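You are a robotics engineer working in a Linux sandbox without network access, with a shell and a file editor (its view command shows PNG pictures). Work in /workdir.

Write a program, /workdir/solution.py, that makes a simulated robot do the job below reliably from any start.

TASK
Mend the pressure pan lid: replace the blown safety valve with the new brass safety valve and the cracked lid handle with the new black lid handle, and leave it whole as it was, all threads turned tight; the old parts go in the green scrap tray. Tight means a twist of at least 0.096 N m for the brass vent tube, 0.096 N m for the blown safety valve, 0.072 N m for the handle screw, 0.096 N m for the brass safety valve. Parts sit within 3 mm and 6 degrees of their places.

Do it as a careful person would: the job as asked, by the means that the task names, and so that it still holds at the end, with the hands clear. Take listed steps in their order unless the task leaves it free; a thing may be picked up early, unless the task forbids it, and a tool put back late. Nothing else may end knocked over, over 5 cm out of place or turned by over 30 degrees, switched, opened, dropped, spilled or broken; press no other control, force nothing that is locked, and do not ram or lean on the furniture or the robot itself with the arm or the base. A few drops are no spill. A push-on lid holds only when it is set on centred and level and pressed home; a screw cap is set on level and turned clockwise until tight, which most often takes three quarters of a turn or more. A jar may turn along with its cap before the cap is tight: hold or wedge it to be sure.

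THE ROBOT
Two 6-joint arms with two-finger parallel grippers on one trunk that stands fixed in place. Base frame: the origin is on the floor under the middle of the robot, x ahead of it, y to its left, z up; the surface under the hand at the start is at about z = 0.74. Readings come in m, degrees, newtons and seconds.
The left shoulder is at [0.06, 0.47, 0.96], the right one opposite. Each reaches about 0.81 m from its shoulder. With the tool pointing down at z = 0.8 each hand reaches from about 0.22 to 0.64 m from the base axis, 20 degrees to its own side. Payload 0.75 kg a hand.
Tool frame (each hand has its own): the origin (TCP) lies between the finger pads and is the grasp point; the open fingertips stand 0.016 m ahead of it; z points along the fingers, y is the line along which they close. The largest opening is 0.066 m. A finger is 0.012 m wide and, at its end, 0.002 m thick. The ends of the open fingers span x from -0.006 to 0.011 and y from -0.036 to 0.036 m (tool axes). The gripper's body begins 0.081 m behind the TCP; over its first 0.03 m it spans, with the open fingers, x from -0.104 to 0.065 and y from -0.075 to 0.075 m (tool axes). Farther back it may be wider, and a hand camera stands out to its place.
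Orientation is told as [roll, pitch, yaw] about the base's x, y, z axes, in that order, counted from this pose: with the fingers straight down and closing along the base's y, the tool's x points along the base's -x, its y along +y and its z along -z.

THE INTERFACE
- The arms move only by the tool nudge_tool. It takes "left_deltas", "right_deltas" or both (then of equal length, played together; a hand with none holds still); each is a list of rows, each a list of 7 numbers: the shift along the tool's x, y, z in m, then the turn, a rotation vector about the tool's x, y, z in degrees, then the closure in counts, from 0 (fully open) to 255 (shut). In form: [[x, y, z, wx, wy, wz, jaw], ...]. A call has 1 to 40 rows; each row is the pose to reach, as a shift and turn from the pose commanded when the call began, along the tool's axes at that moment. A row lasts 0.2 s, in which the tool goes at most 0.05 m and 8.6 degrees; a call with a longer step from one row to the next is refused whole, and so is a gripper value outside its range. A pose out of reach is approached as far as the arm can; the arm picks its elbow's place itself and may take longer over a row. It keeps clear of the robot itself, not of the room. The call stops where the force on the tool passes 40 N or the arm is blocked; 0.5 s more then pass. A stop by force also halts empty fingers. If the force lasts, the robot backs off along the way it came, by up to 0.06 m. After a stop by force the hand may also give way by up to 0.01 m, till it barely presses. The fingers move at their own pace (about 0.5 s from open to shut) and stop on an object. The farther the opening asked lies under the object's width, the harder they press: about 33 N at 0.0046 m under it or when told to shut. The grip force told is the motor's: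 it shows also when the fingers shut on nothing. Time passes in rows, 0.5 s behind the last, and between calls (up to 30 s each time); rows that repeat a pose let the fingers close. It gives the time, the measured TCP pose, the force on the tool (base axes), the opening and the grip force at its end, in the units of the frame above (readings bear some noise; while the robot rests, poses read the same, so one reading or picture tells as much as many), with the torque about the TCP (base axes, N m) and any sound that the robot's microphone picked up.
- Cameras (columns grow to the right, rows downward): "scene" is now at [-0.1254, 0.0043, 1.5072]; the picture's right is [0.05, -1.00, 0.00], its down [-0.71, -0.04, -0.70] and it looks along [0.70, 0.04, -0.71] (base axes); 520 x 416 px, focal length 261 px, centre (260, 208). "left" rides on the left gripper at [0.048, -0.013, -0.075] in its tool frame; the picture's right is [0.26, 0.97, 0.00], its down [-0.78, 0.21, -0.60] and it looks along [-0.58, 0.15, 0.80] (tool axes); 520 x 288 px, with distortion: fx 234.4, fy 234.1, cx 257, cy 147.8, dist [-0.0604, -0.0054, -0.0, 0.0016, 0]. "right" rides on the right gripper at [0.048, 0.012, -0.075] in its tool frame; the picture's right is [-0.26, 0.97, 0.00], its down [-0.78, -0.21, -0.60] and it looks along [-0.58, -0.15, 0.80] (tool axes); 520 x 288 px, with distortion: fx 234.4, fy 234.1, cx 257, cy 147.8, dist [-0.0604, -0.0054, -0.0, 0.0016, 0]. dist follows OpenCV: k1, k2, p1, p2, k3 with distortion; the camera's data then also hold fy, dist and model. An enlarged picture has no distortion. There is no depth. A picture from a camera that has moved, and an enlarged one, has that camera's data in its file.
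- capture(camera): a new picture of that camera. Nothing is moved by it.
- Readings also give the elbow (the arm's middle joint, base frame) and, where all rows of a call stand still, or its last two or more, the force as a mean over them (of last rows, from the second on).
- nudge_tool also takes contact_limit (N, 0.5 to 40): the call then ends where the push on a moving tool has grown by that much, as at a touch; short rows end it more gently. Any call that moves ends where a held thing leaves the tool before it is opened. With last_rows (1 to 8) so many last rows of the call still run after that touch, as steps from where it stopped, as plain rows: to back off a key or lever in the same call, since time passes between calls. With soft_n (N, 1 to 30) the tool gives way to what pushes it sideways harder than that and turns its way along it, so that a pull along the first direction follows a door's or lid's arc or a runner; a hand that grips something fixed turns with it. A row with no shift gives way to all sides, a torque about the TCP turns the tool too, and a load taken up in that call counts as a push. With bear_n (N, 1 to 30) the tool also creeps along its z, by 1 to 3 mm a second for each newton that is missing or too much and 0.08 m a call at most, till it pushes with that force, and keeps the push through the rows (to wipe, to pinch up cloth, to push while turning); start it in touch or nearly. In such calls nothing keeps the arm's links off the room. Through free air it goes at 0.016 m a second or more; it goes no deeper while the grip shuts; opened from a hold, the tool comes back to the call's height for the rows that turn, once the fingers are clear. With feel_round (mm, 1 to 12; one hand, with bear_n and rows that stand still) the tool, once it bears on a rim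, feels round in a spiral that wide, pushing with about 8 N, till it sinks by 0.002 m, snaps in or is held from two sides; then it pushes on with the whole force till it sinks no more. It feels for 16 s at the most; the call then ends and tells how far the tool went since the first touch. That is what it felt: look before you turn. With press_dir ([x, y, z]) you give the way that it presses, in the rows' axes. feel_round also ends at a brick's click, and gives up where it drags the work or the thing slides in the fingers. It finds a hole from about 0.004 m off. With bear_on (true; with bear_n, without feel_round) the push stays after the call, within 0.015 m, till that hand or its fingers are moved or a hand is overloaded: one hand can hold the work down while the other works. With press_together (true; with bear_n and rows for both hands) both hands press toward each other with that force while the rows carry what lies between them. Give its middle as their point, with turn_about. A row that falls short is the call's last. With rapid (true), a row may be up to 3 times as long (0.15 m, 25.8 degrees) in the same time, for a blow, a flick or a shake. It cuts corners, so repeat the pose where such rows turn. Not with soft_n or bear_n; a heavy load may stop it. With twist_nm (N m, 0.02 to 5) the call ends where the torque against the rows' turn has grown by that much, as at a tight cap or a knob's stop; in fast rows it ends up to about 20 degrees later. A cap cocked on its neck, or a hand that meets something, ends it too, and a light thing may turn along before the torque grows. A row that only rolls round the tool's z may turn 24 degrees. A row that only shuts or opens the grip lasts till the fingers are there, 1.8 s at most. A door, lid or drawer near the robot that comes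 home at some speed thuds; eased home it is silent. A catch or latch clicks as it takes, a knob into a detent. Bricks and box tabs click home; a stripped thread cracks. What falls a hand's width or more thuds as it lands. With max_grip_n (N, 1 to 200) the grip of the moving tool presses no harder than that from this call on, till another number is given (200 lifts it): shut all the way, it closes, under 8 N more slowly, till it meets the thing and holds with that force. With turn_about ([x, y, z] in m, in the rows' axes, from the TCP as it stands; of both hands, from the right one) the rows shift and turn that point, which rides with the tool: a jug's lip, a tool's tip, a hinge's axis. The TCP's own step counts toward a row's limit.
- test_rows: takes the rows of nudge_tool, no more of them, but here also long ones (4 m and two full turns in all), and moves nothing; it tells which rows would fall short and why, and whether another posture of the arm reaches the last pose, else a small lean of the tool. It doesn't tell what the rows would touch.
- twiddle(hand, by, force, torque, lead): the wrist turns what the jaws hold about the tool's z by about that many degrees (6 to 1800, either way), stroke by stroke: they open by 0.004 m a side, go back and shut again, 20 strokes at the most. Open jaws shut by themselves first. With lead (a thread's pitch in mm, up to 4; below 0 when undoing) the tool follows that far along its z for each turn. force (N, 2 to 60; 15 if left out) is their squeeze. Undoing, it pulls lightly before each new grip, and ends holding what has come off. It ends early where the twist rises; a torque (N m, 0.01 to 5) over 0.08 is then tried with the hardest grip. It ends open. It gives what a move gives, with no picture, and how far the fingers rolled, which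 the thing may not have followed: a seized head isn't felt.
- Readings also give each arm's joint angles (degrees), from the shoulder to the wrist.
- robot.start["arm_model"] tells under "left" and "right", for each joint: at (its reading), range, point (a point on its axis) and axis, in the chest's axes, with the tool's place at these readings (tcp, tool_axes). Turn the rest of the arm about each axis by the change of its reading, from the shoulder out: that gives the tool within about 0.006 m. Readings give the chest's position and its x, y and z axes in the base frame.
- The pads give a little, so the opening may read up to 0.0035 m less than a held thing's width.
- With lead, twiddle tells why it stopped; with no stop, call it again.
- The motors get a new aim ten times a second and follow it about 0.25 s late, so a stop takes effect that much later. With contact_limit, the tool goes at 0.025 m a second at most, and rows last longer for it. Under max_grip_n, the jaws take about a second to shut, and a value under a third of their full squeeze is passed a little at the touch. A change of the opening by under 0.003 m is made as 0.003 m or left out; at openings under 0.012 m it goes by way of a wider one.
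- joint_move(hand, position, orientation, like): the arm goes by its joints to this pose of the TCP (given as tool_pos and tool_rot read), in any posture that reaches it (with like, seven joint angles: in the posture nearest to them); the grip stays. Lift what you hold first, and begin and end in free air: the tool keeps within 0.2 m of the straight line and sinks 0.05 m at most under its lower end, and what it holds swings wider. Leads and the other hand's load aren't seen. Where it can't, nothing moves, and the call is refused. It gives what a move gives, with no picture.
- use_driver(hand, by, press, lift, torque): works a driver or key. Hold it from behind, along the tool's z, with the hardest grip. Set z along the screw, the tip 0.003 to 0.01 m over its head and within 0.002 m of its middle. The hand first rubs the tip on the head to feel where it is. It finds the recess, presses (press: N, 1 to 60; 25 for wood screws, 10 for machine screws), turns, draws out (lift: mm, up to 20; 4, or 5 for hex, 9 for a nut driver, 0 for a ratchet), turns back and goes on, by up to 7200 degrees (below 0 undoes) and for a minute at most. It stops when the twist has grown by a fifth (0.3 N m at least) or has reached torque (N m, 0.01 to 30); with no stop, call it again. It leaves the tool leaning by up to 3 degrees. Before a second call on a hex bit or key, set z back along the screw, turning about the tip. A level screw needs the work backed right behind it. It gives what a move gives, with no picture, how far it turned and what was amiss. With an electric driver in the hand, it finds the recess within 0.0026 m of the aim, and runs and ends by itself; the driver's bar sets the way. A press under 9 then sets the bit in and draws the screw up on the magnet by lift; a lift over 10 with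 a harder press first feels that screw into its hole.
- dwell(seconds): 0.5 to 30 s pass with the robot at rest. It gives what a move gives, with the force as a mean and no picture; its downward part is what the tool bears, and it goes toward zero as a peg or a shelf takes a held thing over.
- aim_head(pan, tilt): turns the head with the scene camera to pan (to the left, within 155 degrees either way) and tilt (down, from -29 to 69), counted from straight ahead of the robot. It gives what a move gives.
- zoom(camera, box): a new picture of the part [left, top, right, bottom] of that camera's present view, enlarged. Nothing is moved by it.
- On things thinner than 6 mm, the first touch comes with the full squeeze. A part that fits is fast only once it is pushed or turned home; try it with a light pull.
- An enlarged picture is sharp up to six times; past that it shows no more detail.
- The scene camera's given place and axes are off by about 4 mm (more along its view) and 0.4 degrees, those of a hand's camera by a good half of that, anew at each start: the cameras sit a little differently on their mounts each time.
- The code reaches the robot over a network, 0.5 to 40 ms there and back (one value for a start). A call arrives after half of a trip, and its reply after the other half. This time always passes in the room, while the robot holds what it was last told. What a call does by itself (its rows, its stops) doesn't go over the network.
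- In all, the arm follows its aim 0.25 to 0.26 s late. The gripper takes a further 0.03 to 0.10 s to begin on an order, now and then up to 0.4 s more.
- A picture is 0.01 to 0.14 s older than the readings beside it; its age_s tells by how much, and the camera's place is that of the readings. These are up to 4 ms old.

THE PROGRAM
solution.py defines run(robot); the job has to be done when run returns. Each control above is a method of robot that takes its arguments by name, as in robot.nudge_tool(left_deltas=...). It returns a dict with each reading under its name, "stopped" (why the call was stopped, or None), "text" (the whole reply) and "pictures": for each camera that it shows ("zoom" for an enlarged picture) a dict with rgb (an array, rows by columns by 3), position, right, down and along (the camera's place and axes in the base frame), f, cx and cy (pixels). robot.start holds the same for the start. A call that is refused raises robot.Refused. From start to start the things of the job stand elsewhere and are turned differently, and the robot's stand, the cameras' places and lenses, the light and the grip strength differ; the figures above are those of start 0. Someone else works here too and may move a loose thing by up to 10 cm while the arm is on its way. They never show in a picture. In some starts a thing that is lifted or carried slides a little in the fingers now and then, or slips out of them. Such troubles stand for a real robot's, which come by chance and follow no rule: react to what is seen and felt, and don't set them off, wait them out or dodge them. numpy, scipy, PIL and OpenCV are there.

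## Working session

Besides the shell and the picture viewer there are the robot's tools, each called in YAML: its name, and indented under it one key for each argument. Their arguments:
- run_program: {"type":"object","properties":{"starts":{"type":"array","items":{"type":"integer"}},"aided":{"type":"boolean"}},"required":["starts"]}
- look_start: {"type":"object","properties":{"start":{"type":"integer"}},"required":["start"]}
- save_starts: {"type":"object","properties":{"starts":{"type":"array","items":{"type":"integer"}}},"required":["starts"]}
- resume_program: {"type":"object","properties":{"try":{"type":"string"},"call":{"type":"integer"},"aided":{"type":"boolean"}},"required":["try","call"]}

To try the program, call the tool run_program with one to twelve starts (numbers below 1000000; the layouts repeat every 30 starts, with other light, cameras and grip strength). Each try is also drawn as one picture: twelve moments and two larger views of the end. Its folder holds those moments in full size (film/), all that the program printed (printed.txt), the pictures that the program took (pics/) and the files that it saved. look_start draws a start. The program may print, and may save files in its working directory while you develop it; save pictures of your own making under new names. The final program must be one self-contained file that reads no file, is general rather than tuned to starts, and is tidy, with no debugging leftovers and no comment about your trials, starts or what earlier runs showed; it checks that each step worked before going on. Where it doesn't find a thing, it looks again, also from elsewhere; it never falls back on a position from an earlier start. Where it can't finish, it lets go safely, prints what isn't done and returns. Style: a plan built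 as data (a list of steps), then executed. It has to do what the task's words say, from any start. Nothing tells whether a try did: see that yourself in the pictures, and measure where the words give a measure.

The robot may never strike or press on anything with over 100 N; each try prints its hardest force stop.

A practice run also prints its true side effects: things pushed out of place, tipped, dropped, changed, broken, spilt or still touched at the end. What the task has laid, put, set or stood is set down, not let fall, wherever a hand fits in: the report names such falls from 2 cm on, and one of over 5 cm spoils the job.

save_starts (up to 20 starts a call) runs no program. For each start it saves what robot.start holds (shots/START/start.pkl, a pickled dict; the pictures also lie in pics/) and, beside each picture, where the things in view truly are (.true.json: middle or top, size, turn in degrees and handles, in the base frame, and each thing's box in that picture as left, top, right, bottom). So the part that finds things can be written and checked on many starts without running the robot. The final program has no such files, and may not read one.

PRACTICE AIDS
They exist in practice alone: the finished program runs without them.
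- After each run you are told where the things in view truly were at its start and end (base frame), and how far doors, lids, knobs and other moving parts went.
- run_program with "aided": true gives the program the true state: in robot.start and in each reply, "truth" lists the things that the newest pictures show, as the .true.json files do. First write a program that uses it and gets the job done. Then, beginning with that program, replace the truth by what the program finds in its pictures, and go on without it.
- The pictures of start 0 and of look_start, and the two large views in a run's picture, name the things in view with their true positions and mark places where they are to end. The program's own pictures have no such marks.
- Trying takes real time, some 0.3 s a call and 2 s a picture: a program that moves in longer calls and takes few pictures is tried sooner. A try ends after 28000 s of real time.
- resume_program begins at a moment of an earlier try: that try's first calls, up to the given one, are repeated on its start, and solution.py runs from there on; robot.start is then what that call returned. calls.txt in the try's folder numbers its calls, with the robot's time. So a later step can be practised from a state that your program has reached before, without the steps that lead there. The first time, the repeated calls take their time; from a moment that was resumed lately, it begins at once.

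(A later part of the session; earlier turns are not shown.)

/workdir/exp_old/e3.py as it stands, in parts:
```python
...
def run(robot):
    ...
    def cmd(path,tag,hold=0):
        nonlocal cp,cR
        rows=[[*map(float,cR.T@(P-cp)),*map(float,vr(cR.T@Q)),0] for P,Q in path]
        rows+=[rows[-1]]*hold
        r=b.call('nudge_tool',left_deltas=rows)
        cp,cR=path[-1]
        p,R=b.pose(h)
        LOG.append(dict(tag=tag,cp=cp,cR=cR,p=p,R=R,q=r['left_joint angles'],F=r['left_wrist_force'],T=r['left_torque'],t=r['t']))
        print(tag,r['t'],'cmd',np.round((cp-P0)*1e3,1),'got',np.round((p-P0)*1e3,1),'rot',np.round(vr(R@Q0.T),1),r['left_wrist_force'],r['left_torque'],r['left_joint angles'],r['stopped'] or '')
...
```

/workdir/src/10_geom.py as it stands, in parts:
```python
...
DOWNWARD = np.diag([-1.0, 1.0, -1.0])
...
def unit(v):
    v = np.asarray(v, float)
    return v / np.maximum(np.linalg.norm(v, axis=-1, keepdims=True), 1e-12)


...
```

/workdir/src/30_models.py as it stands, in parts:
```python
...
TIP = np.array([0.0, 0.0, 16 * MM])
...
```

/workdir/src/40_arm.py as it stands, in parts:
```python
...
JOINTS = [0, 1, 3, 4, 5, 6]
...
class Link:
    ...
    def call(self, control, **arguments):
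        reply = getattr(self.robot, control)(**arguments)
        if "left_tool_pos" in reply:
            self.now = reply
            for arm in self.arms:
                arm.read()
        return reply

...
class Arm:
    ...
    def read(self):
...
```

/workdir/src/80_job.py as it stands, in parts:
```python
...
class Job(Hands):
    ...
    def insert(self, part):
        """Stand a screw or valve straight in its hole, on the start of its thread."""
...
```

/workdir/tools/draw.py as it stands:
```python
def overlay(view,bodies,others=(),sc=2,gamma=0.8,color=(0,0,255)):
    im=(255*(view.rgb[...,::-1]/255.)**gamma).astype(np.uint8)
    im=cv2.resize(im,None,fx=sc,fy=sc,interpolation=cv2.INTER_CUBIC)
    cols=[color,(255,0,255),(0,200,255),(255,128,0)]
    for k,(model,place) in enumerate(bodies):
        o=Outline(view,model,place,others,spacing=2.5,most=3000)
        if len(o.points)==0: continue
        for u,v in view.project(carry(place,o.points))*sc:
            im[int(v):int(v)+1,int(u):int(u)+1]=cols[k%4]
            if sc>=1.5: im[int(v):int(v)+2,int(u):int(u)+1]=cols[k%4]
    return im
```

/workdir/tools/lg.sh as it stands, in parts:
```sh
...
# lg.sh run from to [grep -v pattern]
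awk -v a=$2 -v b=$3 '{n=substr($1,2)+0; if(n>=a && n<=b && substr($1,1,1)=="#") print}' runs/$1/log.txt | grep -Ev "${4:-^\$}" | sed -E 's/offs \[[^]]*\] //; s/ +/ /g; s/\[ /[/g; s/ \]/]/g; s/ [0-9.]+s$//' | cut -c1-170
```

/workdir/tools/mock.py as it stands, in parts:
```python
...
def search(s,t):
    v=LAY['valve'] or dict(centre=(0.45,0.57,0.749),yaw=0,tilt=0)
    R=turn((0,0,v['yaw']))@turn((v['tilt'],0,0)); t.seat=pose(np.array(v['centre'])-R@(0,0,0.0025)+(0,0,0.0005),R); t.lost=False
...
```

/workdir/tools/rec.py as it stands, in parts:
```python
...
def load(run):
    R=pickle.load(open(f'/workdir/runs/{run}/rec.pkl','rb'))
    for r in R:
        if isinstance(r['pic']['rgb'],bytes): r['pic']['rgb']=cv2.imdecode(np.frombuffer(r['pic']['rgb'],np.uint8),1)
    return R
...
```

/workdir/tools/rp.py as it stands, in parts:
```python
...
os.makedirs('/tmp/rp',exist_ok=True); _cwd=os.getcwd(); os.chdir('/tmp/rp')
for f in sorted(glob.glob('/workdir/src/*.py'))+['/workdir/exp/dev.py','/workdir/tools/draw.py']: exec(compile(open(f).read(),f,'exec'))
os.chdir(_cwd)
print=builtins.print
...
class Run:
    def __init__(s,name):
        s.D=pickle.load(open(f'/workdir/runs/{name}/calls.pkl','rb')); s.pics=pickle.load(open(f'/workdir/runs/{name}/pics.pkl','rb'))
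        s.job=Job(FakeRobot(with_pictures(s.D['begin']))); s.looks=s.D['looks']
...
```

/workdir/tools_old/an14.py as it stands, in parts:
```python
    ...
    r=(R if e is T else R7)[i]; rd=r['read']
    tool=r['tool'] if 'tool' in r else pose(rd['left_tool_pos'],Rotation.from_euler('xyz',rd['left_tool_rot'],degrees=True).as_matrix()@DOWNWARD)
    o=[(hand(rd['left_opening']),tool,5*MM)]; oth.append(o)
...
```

View /workdir/view/pv.png

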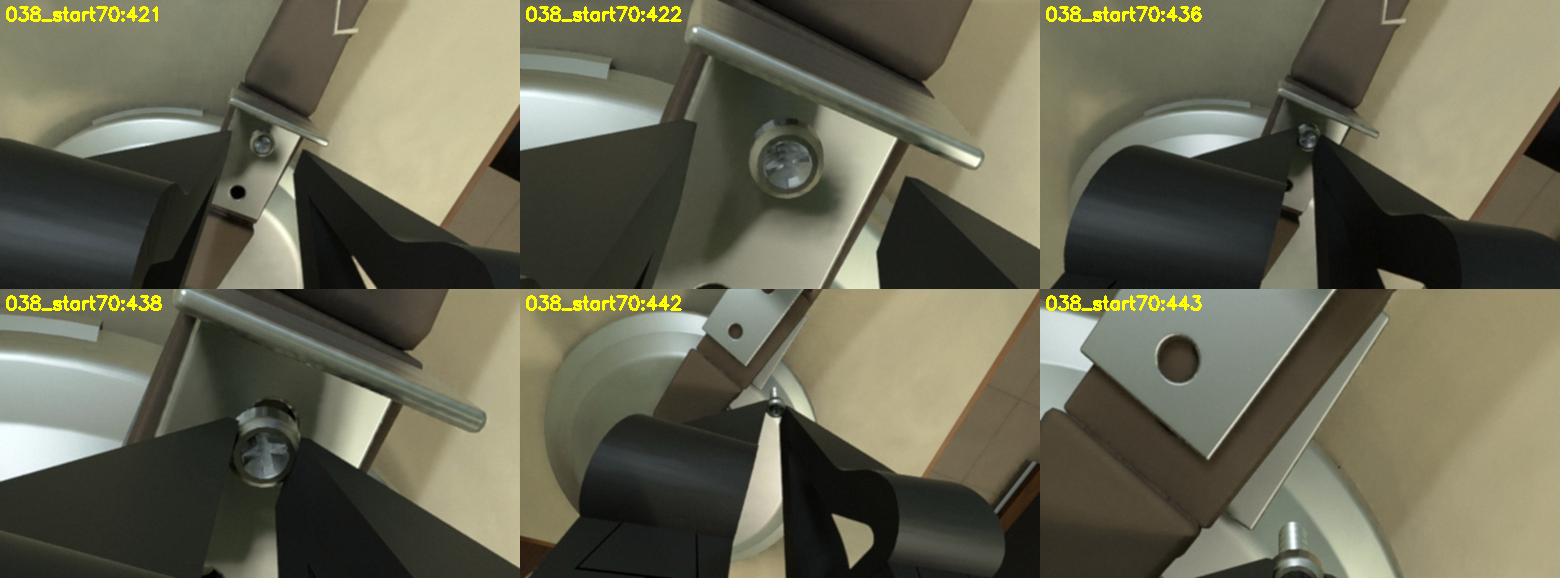

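```bash
cd /workdir && cat > /tmp/w/l1.py <<'EOF'
import sys,re,glob,io,contextlib; sys.path.insert(0,'/workdir/tools')
from rp import *
rows=[]
for d in sorted(glob.glob('/workdir/runs/03[058]_*')):
    L=open(d+'/log.txt').read().split('\n'); C=pickle.load(open(d+'/calls.pkl','rb'))['calls']; name=None
    for i,l in enumerate(L):
        m=re.search(r'TAKE (\w+) (\w+ ?\w*) cost',l)
        if m: name=m.group(2)
        if 'follows' in l and 'plumb' in L[i-1] and 'plumb' in L[i+1]:
            n1=int(L[i-1].split()[0][1:]); n2=int(L[i+1].split()[0][1:])
            R=[C[n1-2]['reply'],C[n1-1]['reply'],C[n2-1]['reply']]
            q=[np.array(r['left_joint angles'])[JOINTS] for r in R]; 
            tip=[np.array(r['left_tool_pos'])+Rotation.from_euler('xyz',r['left_tool_rot'],degrees=True).as_matrix()@DOWNWARD@TIP for r in R]
            out=unit((tip[0]-(0.06,0.47,0))*(1,1,0)); r=np.linalg.norm((tip[0]-(0.06,0.47,0))[:2])
            d1=(tip[1]-tip[0])*1e3; d2=(tip[2]-tip[0])*1e3
            t=re.search(r' t(\d+) TRUE',L[i+2]); mv=re.search(r'moved \[(.*?)\]',L[i+2])
            print(d[-11:].replace('start','').ljust(8),name[:5],'r %.2f'%r,'up %4.1f out %4.1f | up %4.1f out %4.1f'%(d1[2],d1@out,d2[2],d2@out),'dq',(q[1]-q[0])[1:5],(q[2]-q[1])[1:5],'Fz %.0f %.0f'%(R[1]['left_wrist_force'][2],R[2]['left_wrist_force'][2]),'tilt',np.round(np.linalg.norm(np.array(mv.group(1).split(),float)[3:5])) if mv else '')
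EOF
python3 /tmp/w/l1.py > /tmp/w/l1.txt; grep -c . /tmp/w/l1.txt; grep -v blown /tmp/w/l1.txt | grep '^0\?38\|^38' | cut -c1-150
```

```text
93
038_60   inner r 0.51 up  6.5 out -1.5 | up 21.4 out -3.7 dq [-0.8  0.   0.   0.9] [-1.6  0.1  0.   1.8] Fz -5 -4 tilt 0.0
038_60   outer r 0.52 up  8.1 out  0.7 | up 22.2 out  0.4 dq [-0.8 -0.1  0.1  0.6] [-1.6  0.   0.   1.2] Fz -4 -4 tilt 0.0
038_61   inner r 0.53 up  8.6 out -0.1 | up 23.0 out -1.0 dq [-1.1  0.4  0.2  0.3] [-1.6  0.   0.   1.3] Fz -3 -4 tilt 1.0
038_61   outer r 0.54 up  6.8 out -1.7 | up 21.3 out -3.9 dq [-0.8  0.  -0.2  1. ] [-1.9  0.4 -0.2  1. ] Fz -4 -4 tilt 1.0
038_62   inner r 0.52 up  6.6 out -0.5 | up 18.3 out -3.1 dq [-0.8  0.  -0.2  0.6] [-1.3  0.1 -0.1  1.6] Fz -4 -5 tilt 2.0
038_62   outer r 0.53 up  4.9 out -2.1 | up 23.7 out -2.5 dq [-0.4  0.   0.   1.1] [-2.1 -0.1 -0.2  1.6] Fz -5 -3 tilt 1.0
038_64   inner r 0.51 up  5.8 out -1.7 | up 21.1 out -4.3 dq [-0.6 -0.1  0.   1. ] [-1.6  0.   0.   1.9] Fz -5 -5 tilt 1.0
038_64   outer r 0.52 up  7.9 out  0.4 | up 23.1 out -1.7 dq [-0.9  0.  -0.1  0.4] [-1.8  0.2 -0.2  1.6] Fz -4 -4 tilt 1.0
038_67   inner r 0.52 up  9.3 out  0.2 | up 22.2 out -3.3 dq [-1.1  0.2  0.   0.5] [-1.3 -0.2  0.   2. ] Fz -4 -5 tilt 1.0
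038_67   outer r 0.53 up  7.4 out  1.5 | up 22.7 out -0.5 dq [-0.7 -0.1 -0.1  0.3] [-1.8  0.1  0.   1.7] Fz -4 -5 tilt 0.0
038_68   inner r 0.51 up  6.3 out -2.0 | up 20.6 out -4.9 dq [-0.6 -0.1  0.1  1.2] [-1.6  0.  -0.2  2. ] Fz -5 -5 tilt 3.0
038_68   outer r 0.52 up  4.8 out -1.6 | up 23.5 out -1.7 dq [-0.5 -0.1  0.1  0.8] [-2.   0.  -0.1  1.6] Fz -5 -4 tilt 0.0
038_69   inner r 0.49 up  6.6 out -0.0 | up 19.7 out -4.4 dq [-0.8  0.   0.1  0.5] [-1.5  0.   0.   2.3] Fz -4 -4 tilt 0.0
038_69   outer r 0.50 up  6.0 out -0.6 | up 24.4 out -0.8 dq [-0.7  0.  -0.2  0.7] [-2.2  0.  -0.3  1.5] Fz -4 -4 tilt 0.0
038_70   inner r 0.52 up  4.3 out -3.1 | up 25.2 out -2.2 dq [-0.5 -0.1  0.2  1.2] [-2.3  0.   0.   1.4] Fz -4 -3 tilt 1.0
038_70   outer r 0.53 up  4.0 out -2.4 | up 14.0 out -6.6 dq [-0.7  0.4 -0.3  0.5] [-1.4  0.3 -0.4  1.5] Fz -8 -9 tilt 10.0
038_71   inner r 0.54 up  5.7 out -0.9 | up 22.5 out -2.1 dq [-0.7  0.2  0.1  0.5] [-1.9  0.1 -0.1  1.4] Fz -4 -4 tilt 0.0
038_71   outer r 0.54 up  5.3 out -1.8 | up 21.9 out -3.1 dq [-0.5 -0.2 -0.1  1.1] [-1.7 -0.2 -0.1  1.8] Fz -5 -4 tilt 0.0
038_72   inner r 0.54 up  4.4 out -2.4 | up 20.6 out -4.6 dq [-0.4 -0.2  0.2  1.1] [-1.7  0.1 -0.1  1.8] Fz -5 -4 tilt 3.0
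038_72   outer r 0.55 up  5.6 out -1.5 | up 19.3 out -5.1 dq [-0.7  0.2  0.   0.6] [-1.5  0.  -0.1  2. ] Fz -4 -5 tilt 1.0
038_73   inner r 0.52 up  6.5 out -1.2 | up 21.1 out -2.2 dq [-0.7 -0.1  0.1  1. ] [-1.6  0.   0.   1.4] Fz -4 -4 tilt 1.0
038_73   outer r 0.53 up  9.6 out  0.1 | up 22.1 out  0.8 dq [-1.1  0.   0.1  0.7] [-1.4  0.1 -0.2  0.8] Fz -4 -4 tilt 0.0
038_78   inner r 0.51 up  7.5 out -1.8 | up 21.9 out -4.0 dq [-0.8  0.   0.1  1.1] [-1.5 -0.2  0.   1.9] Fz -3 -5 tilt 1.0
038_78   outer r 0.52 up  5.1 out -1.6 | up 24.7 out -1.1 dq [-0.6 -0.1 -0.1  1. ] [-2.2  0.  -0.2  1.4] Fz -4 -4 tilt 0.0
```

```bash
cd /workdir && cat > /tmp/w/l2.py <<'EOF'
import sys,re,glob; sys.path.insert(0,'/workdir/tools')
from rp import *
C=pickle.load(open('/workdir/runs/038_start70/calls.pkl','rb'))['calls']
for n in (422,436,438,439,440,441,442):
    r=C[n-1]['reply']; print(n,C[n-1]['control'],np.array(r.get('left_tool_pos',0))*1e3,r.get('left_wrist_force'),len(C[n-1]['args'].get('left_deltas',[])))
    for t in r.get('truth') or []:
        if t['name'] in('steel hand guard','cracked lid handle','handle screw','pressure pan lid'): print('     ',t['name'],t.get('centre'),t.get('yaw'),t.get('tilt'))
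EOF
python3 /tmp/w/l2.py; cat tools/rp.py | head -50; grep -n "^def find\b\|^def find(" -A22 src/20_vision.py; grep -n "^def doubts" -A6 src/*.py
```

```text
422 zoom 0.0 None 0
      pressure pan lid [0.398, 0.146, 0.76] -101.0 0
      steel hand guard [0.381, 0.06, 0.801] -99.0 0
      handle screw [0.359, 0.401, 0.755] -63.0 0
      handle screw [0.379, 0.049, 0.79] -145.0 0
      cracked lid handle [0.373, 0.017, 0.769] -101.0 0
436 zoom 0.0 None 0
      pressure pan lid [0.397, 0.147, 0.763] -101.0 1
      steel hand guard [0.38, 0.06, 0.806] -99.0 2
      handle screw [0.359, 0.401, 0.755] -63.0 0
      handle screw [0.379, 0.051, 0.794] -150.0 1
      cracked lid handle [0.372, 0.018, 0.772] -101.0 2
438 zoom 0.0 None 0
      pressure pan lid [0.397, 0.15, 0.768] -101.0 4
      steel hand guard [0.378, 0.063, 0.817] -98.0 4
      handle screw [0.359, 0.401, 0.755] -63.0 0
      handle screw [0.378, 0.055, 0.803] -151.0 4
      cracked lid handle [0.372, 0.022, 0.782] -100.0 4
439 nudge_tool [373.1  66.4 859.9] [2.1, -3.0, -9.5] 4
      pressure pan lid [0.393, 0.146, 0.784] -103.0 12
      steel hand guard [0.375, 0.068, 0.846] -101.0 4
      handle screw [0.359, 0.401, 0.755] -63.0 0
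      handle screw [0.373, 0.058, 0.833] -153.0 12
      cracked lid handle [0.365, 0.023, 0.816] -103.0 4
440 nudge_tool [394.7 434.6 872.9] [6.9, 2.0, -1.9] 20
      pressure pan lid [0.432, 0.482, 0.76] -105.0 0
      steel hand guard [0.418, 0.389, 0.806] -110.0 4
      handle screw [0.072, 0.494, 0.047] 35.0 160
      handle screw [0.396, 0.42, 0.85] -149.0 18
      cracked lid handle [0.4, 0.356, 0.772] -110.0 4
441 nudge_tool [393.8 439.2 828.3] [-0.6, 0.8, 2.6] 4
      pressure pan lid [0.432, 0.482, 0.76] -105.0 0
      steel hand guard [0.418, 0.389, 0.806] -110.0 4
      handle screw [0.038, 0.451, 0.003] 119.0 82
      handle screw [0.395, 0.425, 0.806] -148.0 17
      cracked lid handle [0.4, 0.356, 0.772] -110.0 4
442 zoom 0.0 None 0
      pressure pan lid [0.432, 0.482, 0.76] -105.0 0
      steel hand guard [0.418, 0.389, 0.806] -110.0 4
      handle screw [0.038, 0.451, 0.003] 119.0 82
      handle screw [0.395, 0.425, 0.806] -148.0 17
      cracked lid handle [0.4, 0.356, 0.772] -110.0 4
"""Offline replay. from rp import *; R=Run('024_start5'); R.show(n)"""
import glob,sys,pickle,time,os
os.makedirs('/tmp/rp',exist_ok=True); _cwd=os.getcwd(); os.chdir('/tmp/rp')
for f in sorted(glob.glob('/workdir/src/*.py'))+['/workdir/exp/dev.py','/workdir/tools/draw.py']: exec(compile(open(f).read(),f,'exec'))
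os.chdir(_cwd)
print=builtins.print
QUIET=[False]
def P(*a):
    if not QUIET[0]: builtins.print(*a)
class FakeRobot:
    class Refused(Exception): pass
    def __init__(s,start): s.start=start
    def test_rows(s,**k): return {"text":"ok"}
class Run:
    def __init__(s,name):
        s.D=pickle.load(open(f'/workdir/runs/{name}/calls.pkl','rb')); s.pics=pickle.load(open(f'/workdir/runs/{name}/pics.pkl','rb'))
        s.job=Job(FakeRobot(with_pictures(s.D['begin']))); s.looks=s.D['looks']
    def call(s,n): return s.D['calls'][n-1-s.D['base']]
    def picture(s,n):
        p=s.pics[n]; return dict(p,rgb=cv2.imdecode(np.frombuffer(p['rgb'],np.uint8),1))
    def look(s,n,f=None,k=0): return [l for l in s.looks if l['n']==n and f in(None,l['f'])][k]
    def at(s,l,after=False):
        restore(s.job,l['after' if after and 'after' in l else 'state'],True); arm=getattr(s.job,l['arm'])
        return arm,[View(s.picture(i),arm.place@arm.mount) for i,_ in l['views']]
    def drawn(s,n,sc=1.5,raw=False,which=None):
        l=[l for l in s.looks if l['n']==n][-1]; arm,views=s.at(l,True); out=[]
        for v in (views if which is None else [views[which]]):
            bodies=[(t.kind.model,t.place) for t in s.job.known()]
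            out.append(cv2.resize(v.rgb[...,::-1],None,fx=sc,fy=sc,interpolation=cv2.INTER_CUBIC) if raw else overlay(v,bodies+[(fingers(arm.opening),arm.place)],[arm.in_view()],sc))
        return out
def save(name,ims,cols=2):
    h=max(i.shape[0] for i in ims); w=max(i.shape[1] for i in ims); rows=-(-len(ims)//cols); out=np.zeros((rows*h,cols*w,3),np.uint8)
    for k,i in enumerate(ims): out[k//cols*h:k//cols*h+i.shape[0],k%cols*w:k%cols*w+i.shape[1]]=i
    cv2.imwrite(f'/workdir/view/{name}.png',out)
261:def find(views, model, place, doubt, about, others, riders=()):
262-    """Seek a model as far round a place as the doubt allows, then fit it."""
263-    spread, whole = np.sqrt(np.diag(doubt)), model + [part for rider in riders for part in moved(rider.model, rider.seat)]
264-    reach = max(min(3 * spread[:3].max(), 35 * MM), 2 * spread[:3].max(), 3 * MM)
265-    shown = views[0].height / views[0].scale(carry(place, about))
266-    size = min(max(np.abs(part.points - about).max() for part in whole), shown / 2)
267-    grain = max(reach / 14, np.radians(spread[3:].max()) * size / 12, 0.3 * MM)
268-    pitch = np.degrees(2.5 * grain / size)
269-    turns = np.array(list(product(*(range(-steps, steps + 1) for steps in (2.5 * spread[3:] / pitch).astype(int)))))
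270-    turns = turns if len(turns) < 150 else turns[np.count_nonzero(turns, axis=1) < 2]
271-    trials = [place @ twist(np.r_[0, 0, 0, pitch * steps], about) for steps in turns]
272-    peaks = [start for _, start in seek(views[0], whole, trials, reach, about, others, grain, keep=2)]
273-    starts = [(start, 4 * grain) for start in [place] + peaks[:1]] + [(start, 1.7 * grain) for start in peaks]
274-    return max((fit(views, model, start, doubt, about, others, min(off, 0.15 * size), place, riders) for start, off in starts),
275-               key=score_of)
276-
277-
278-def find_any(views, model, place, guesses, about, others, riders=()):
279-    """`find` with ever wider doubts, till the fit is good. Gives the best fit and which doubt led to it."""
280-    fits = []
281-    for doubt in guesses:
282-        fits.append(find(views, model, place, doubt, about, others, riders))
283-        if fits[-1].score > GOOD:
src/20_vision.py:158:def doubts(shift_by, turn_by, axes=np.eye(3)):
src/20_vision.py-159-    """The covariance of a place that is unsure along (m) and round (degrees) three axes."""
src/20_vision.py-160-    both = np.kron(np.eye(2), axes)
src/20_vision.py-161-    return both @ np.diag(np.r_[np.broadcast_to(shift_by, 3), np.broadcast_to(turn_by, 3)] ** 2 + 1e-12) @ both.T
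src/20_vision.py-162-
src/20_vision.py-163-
src/20_vision.py-164-def fit(views, model, place, doubt, about=(0, 0, 0), others=(), start=2.0 * MM, expected=None, riders=()):
```

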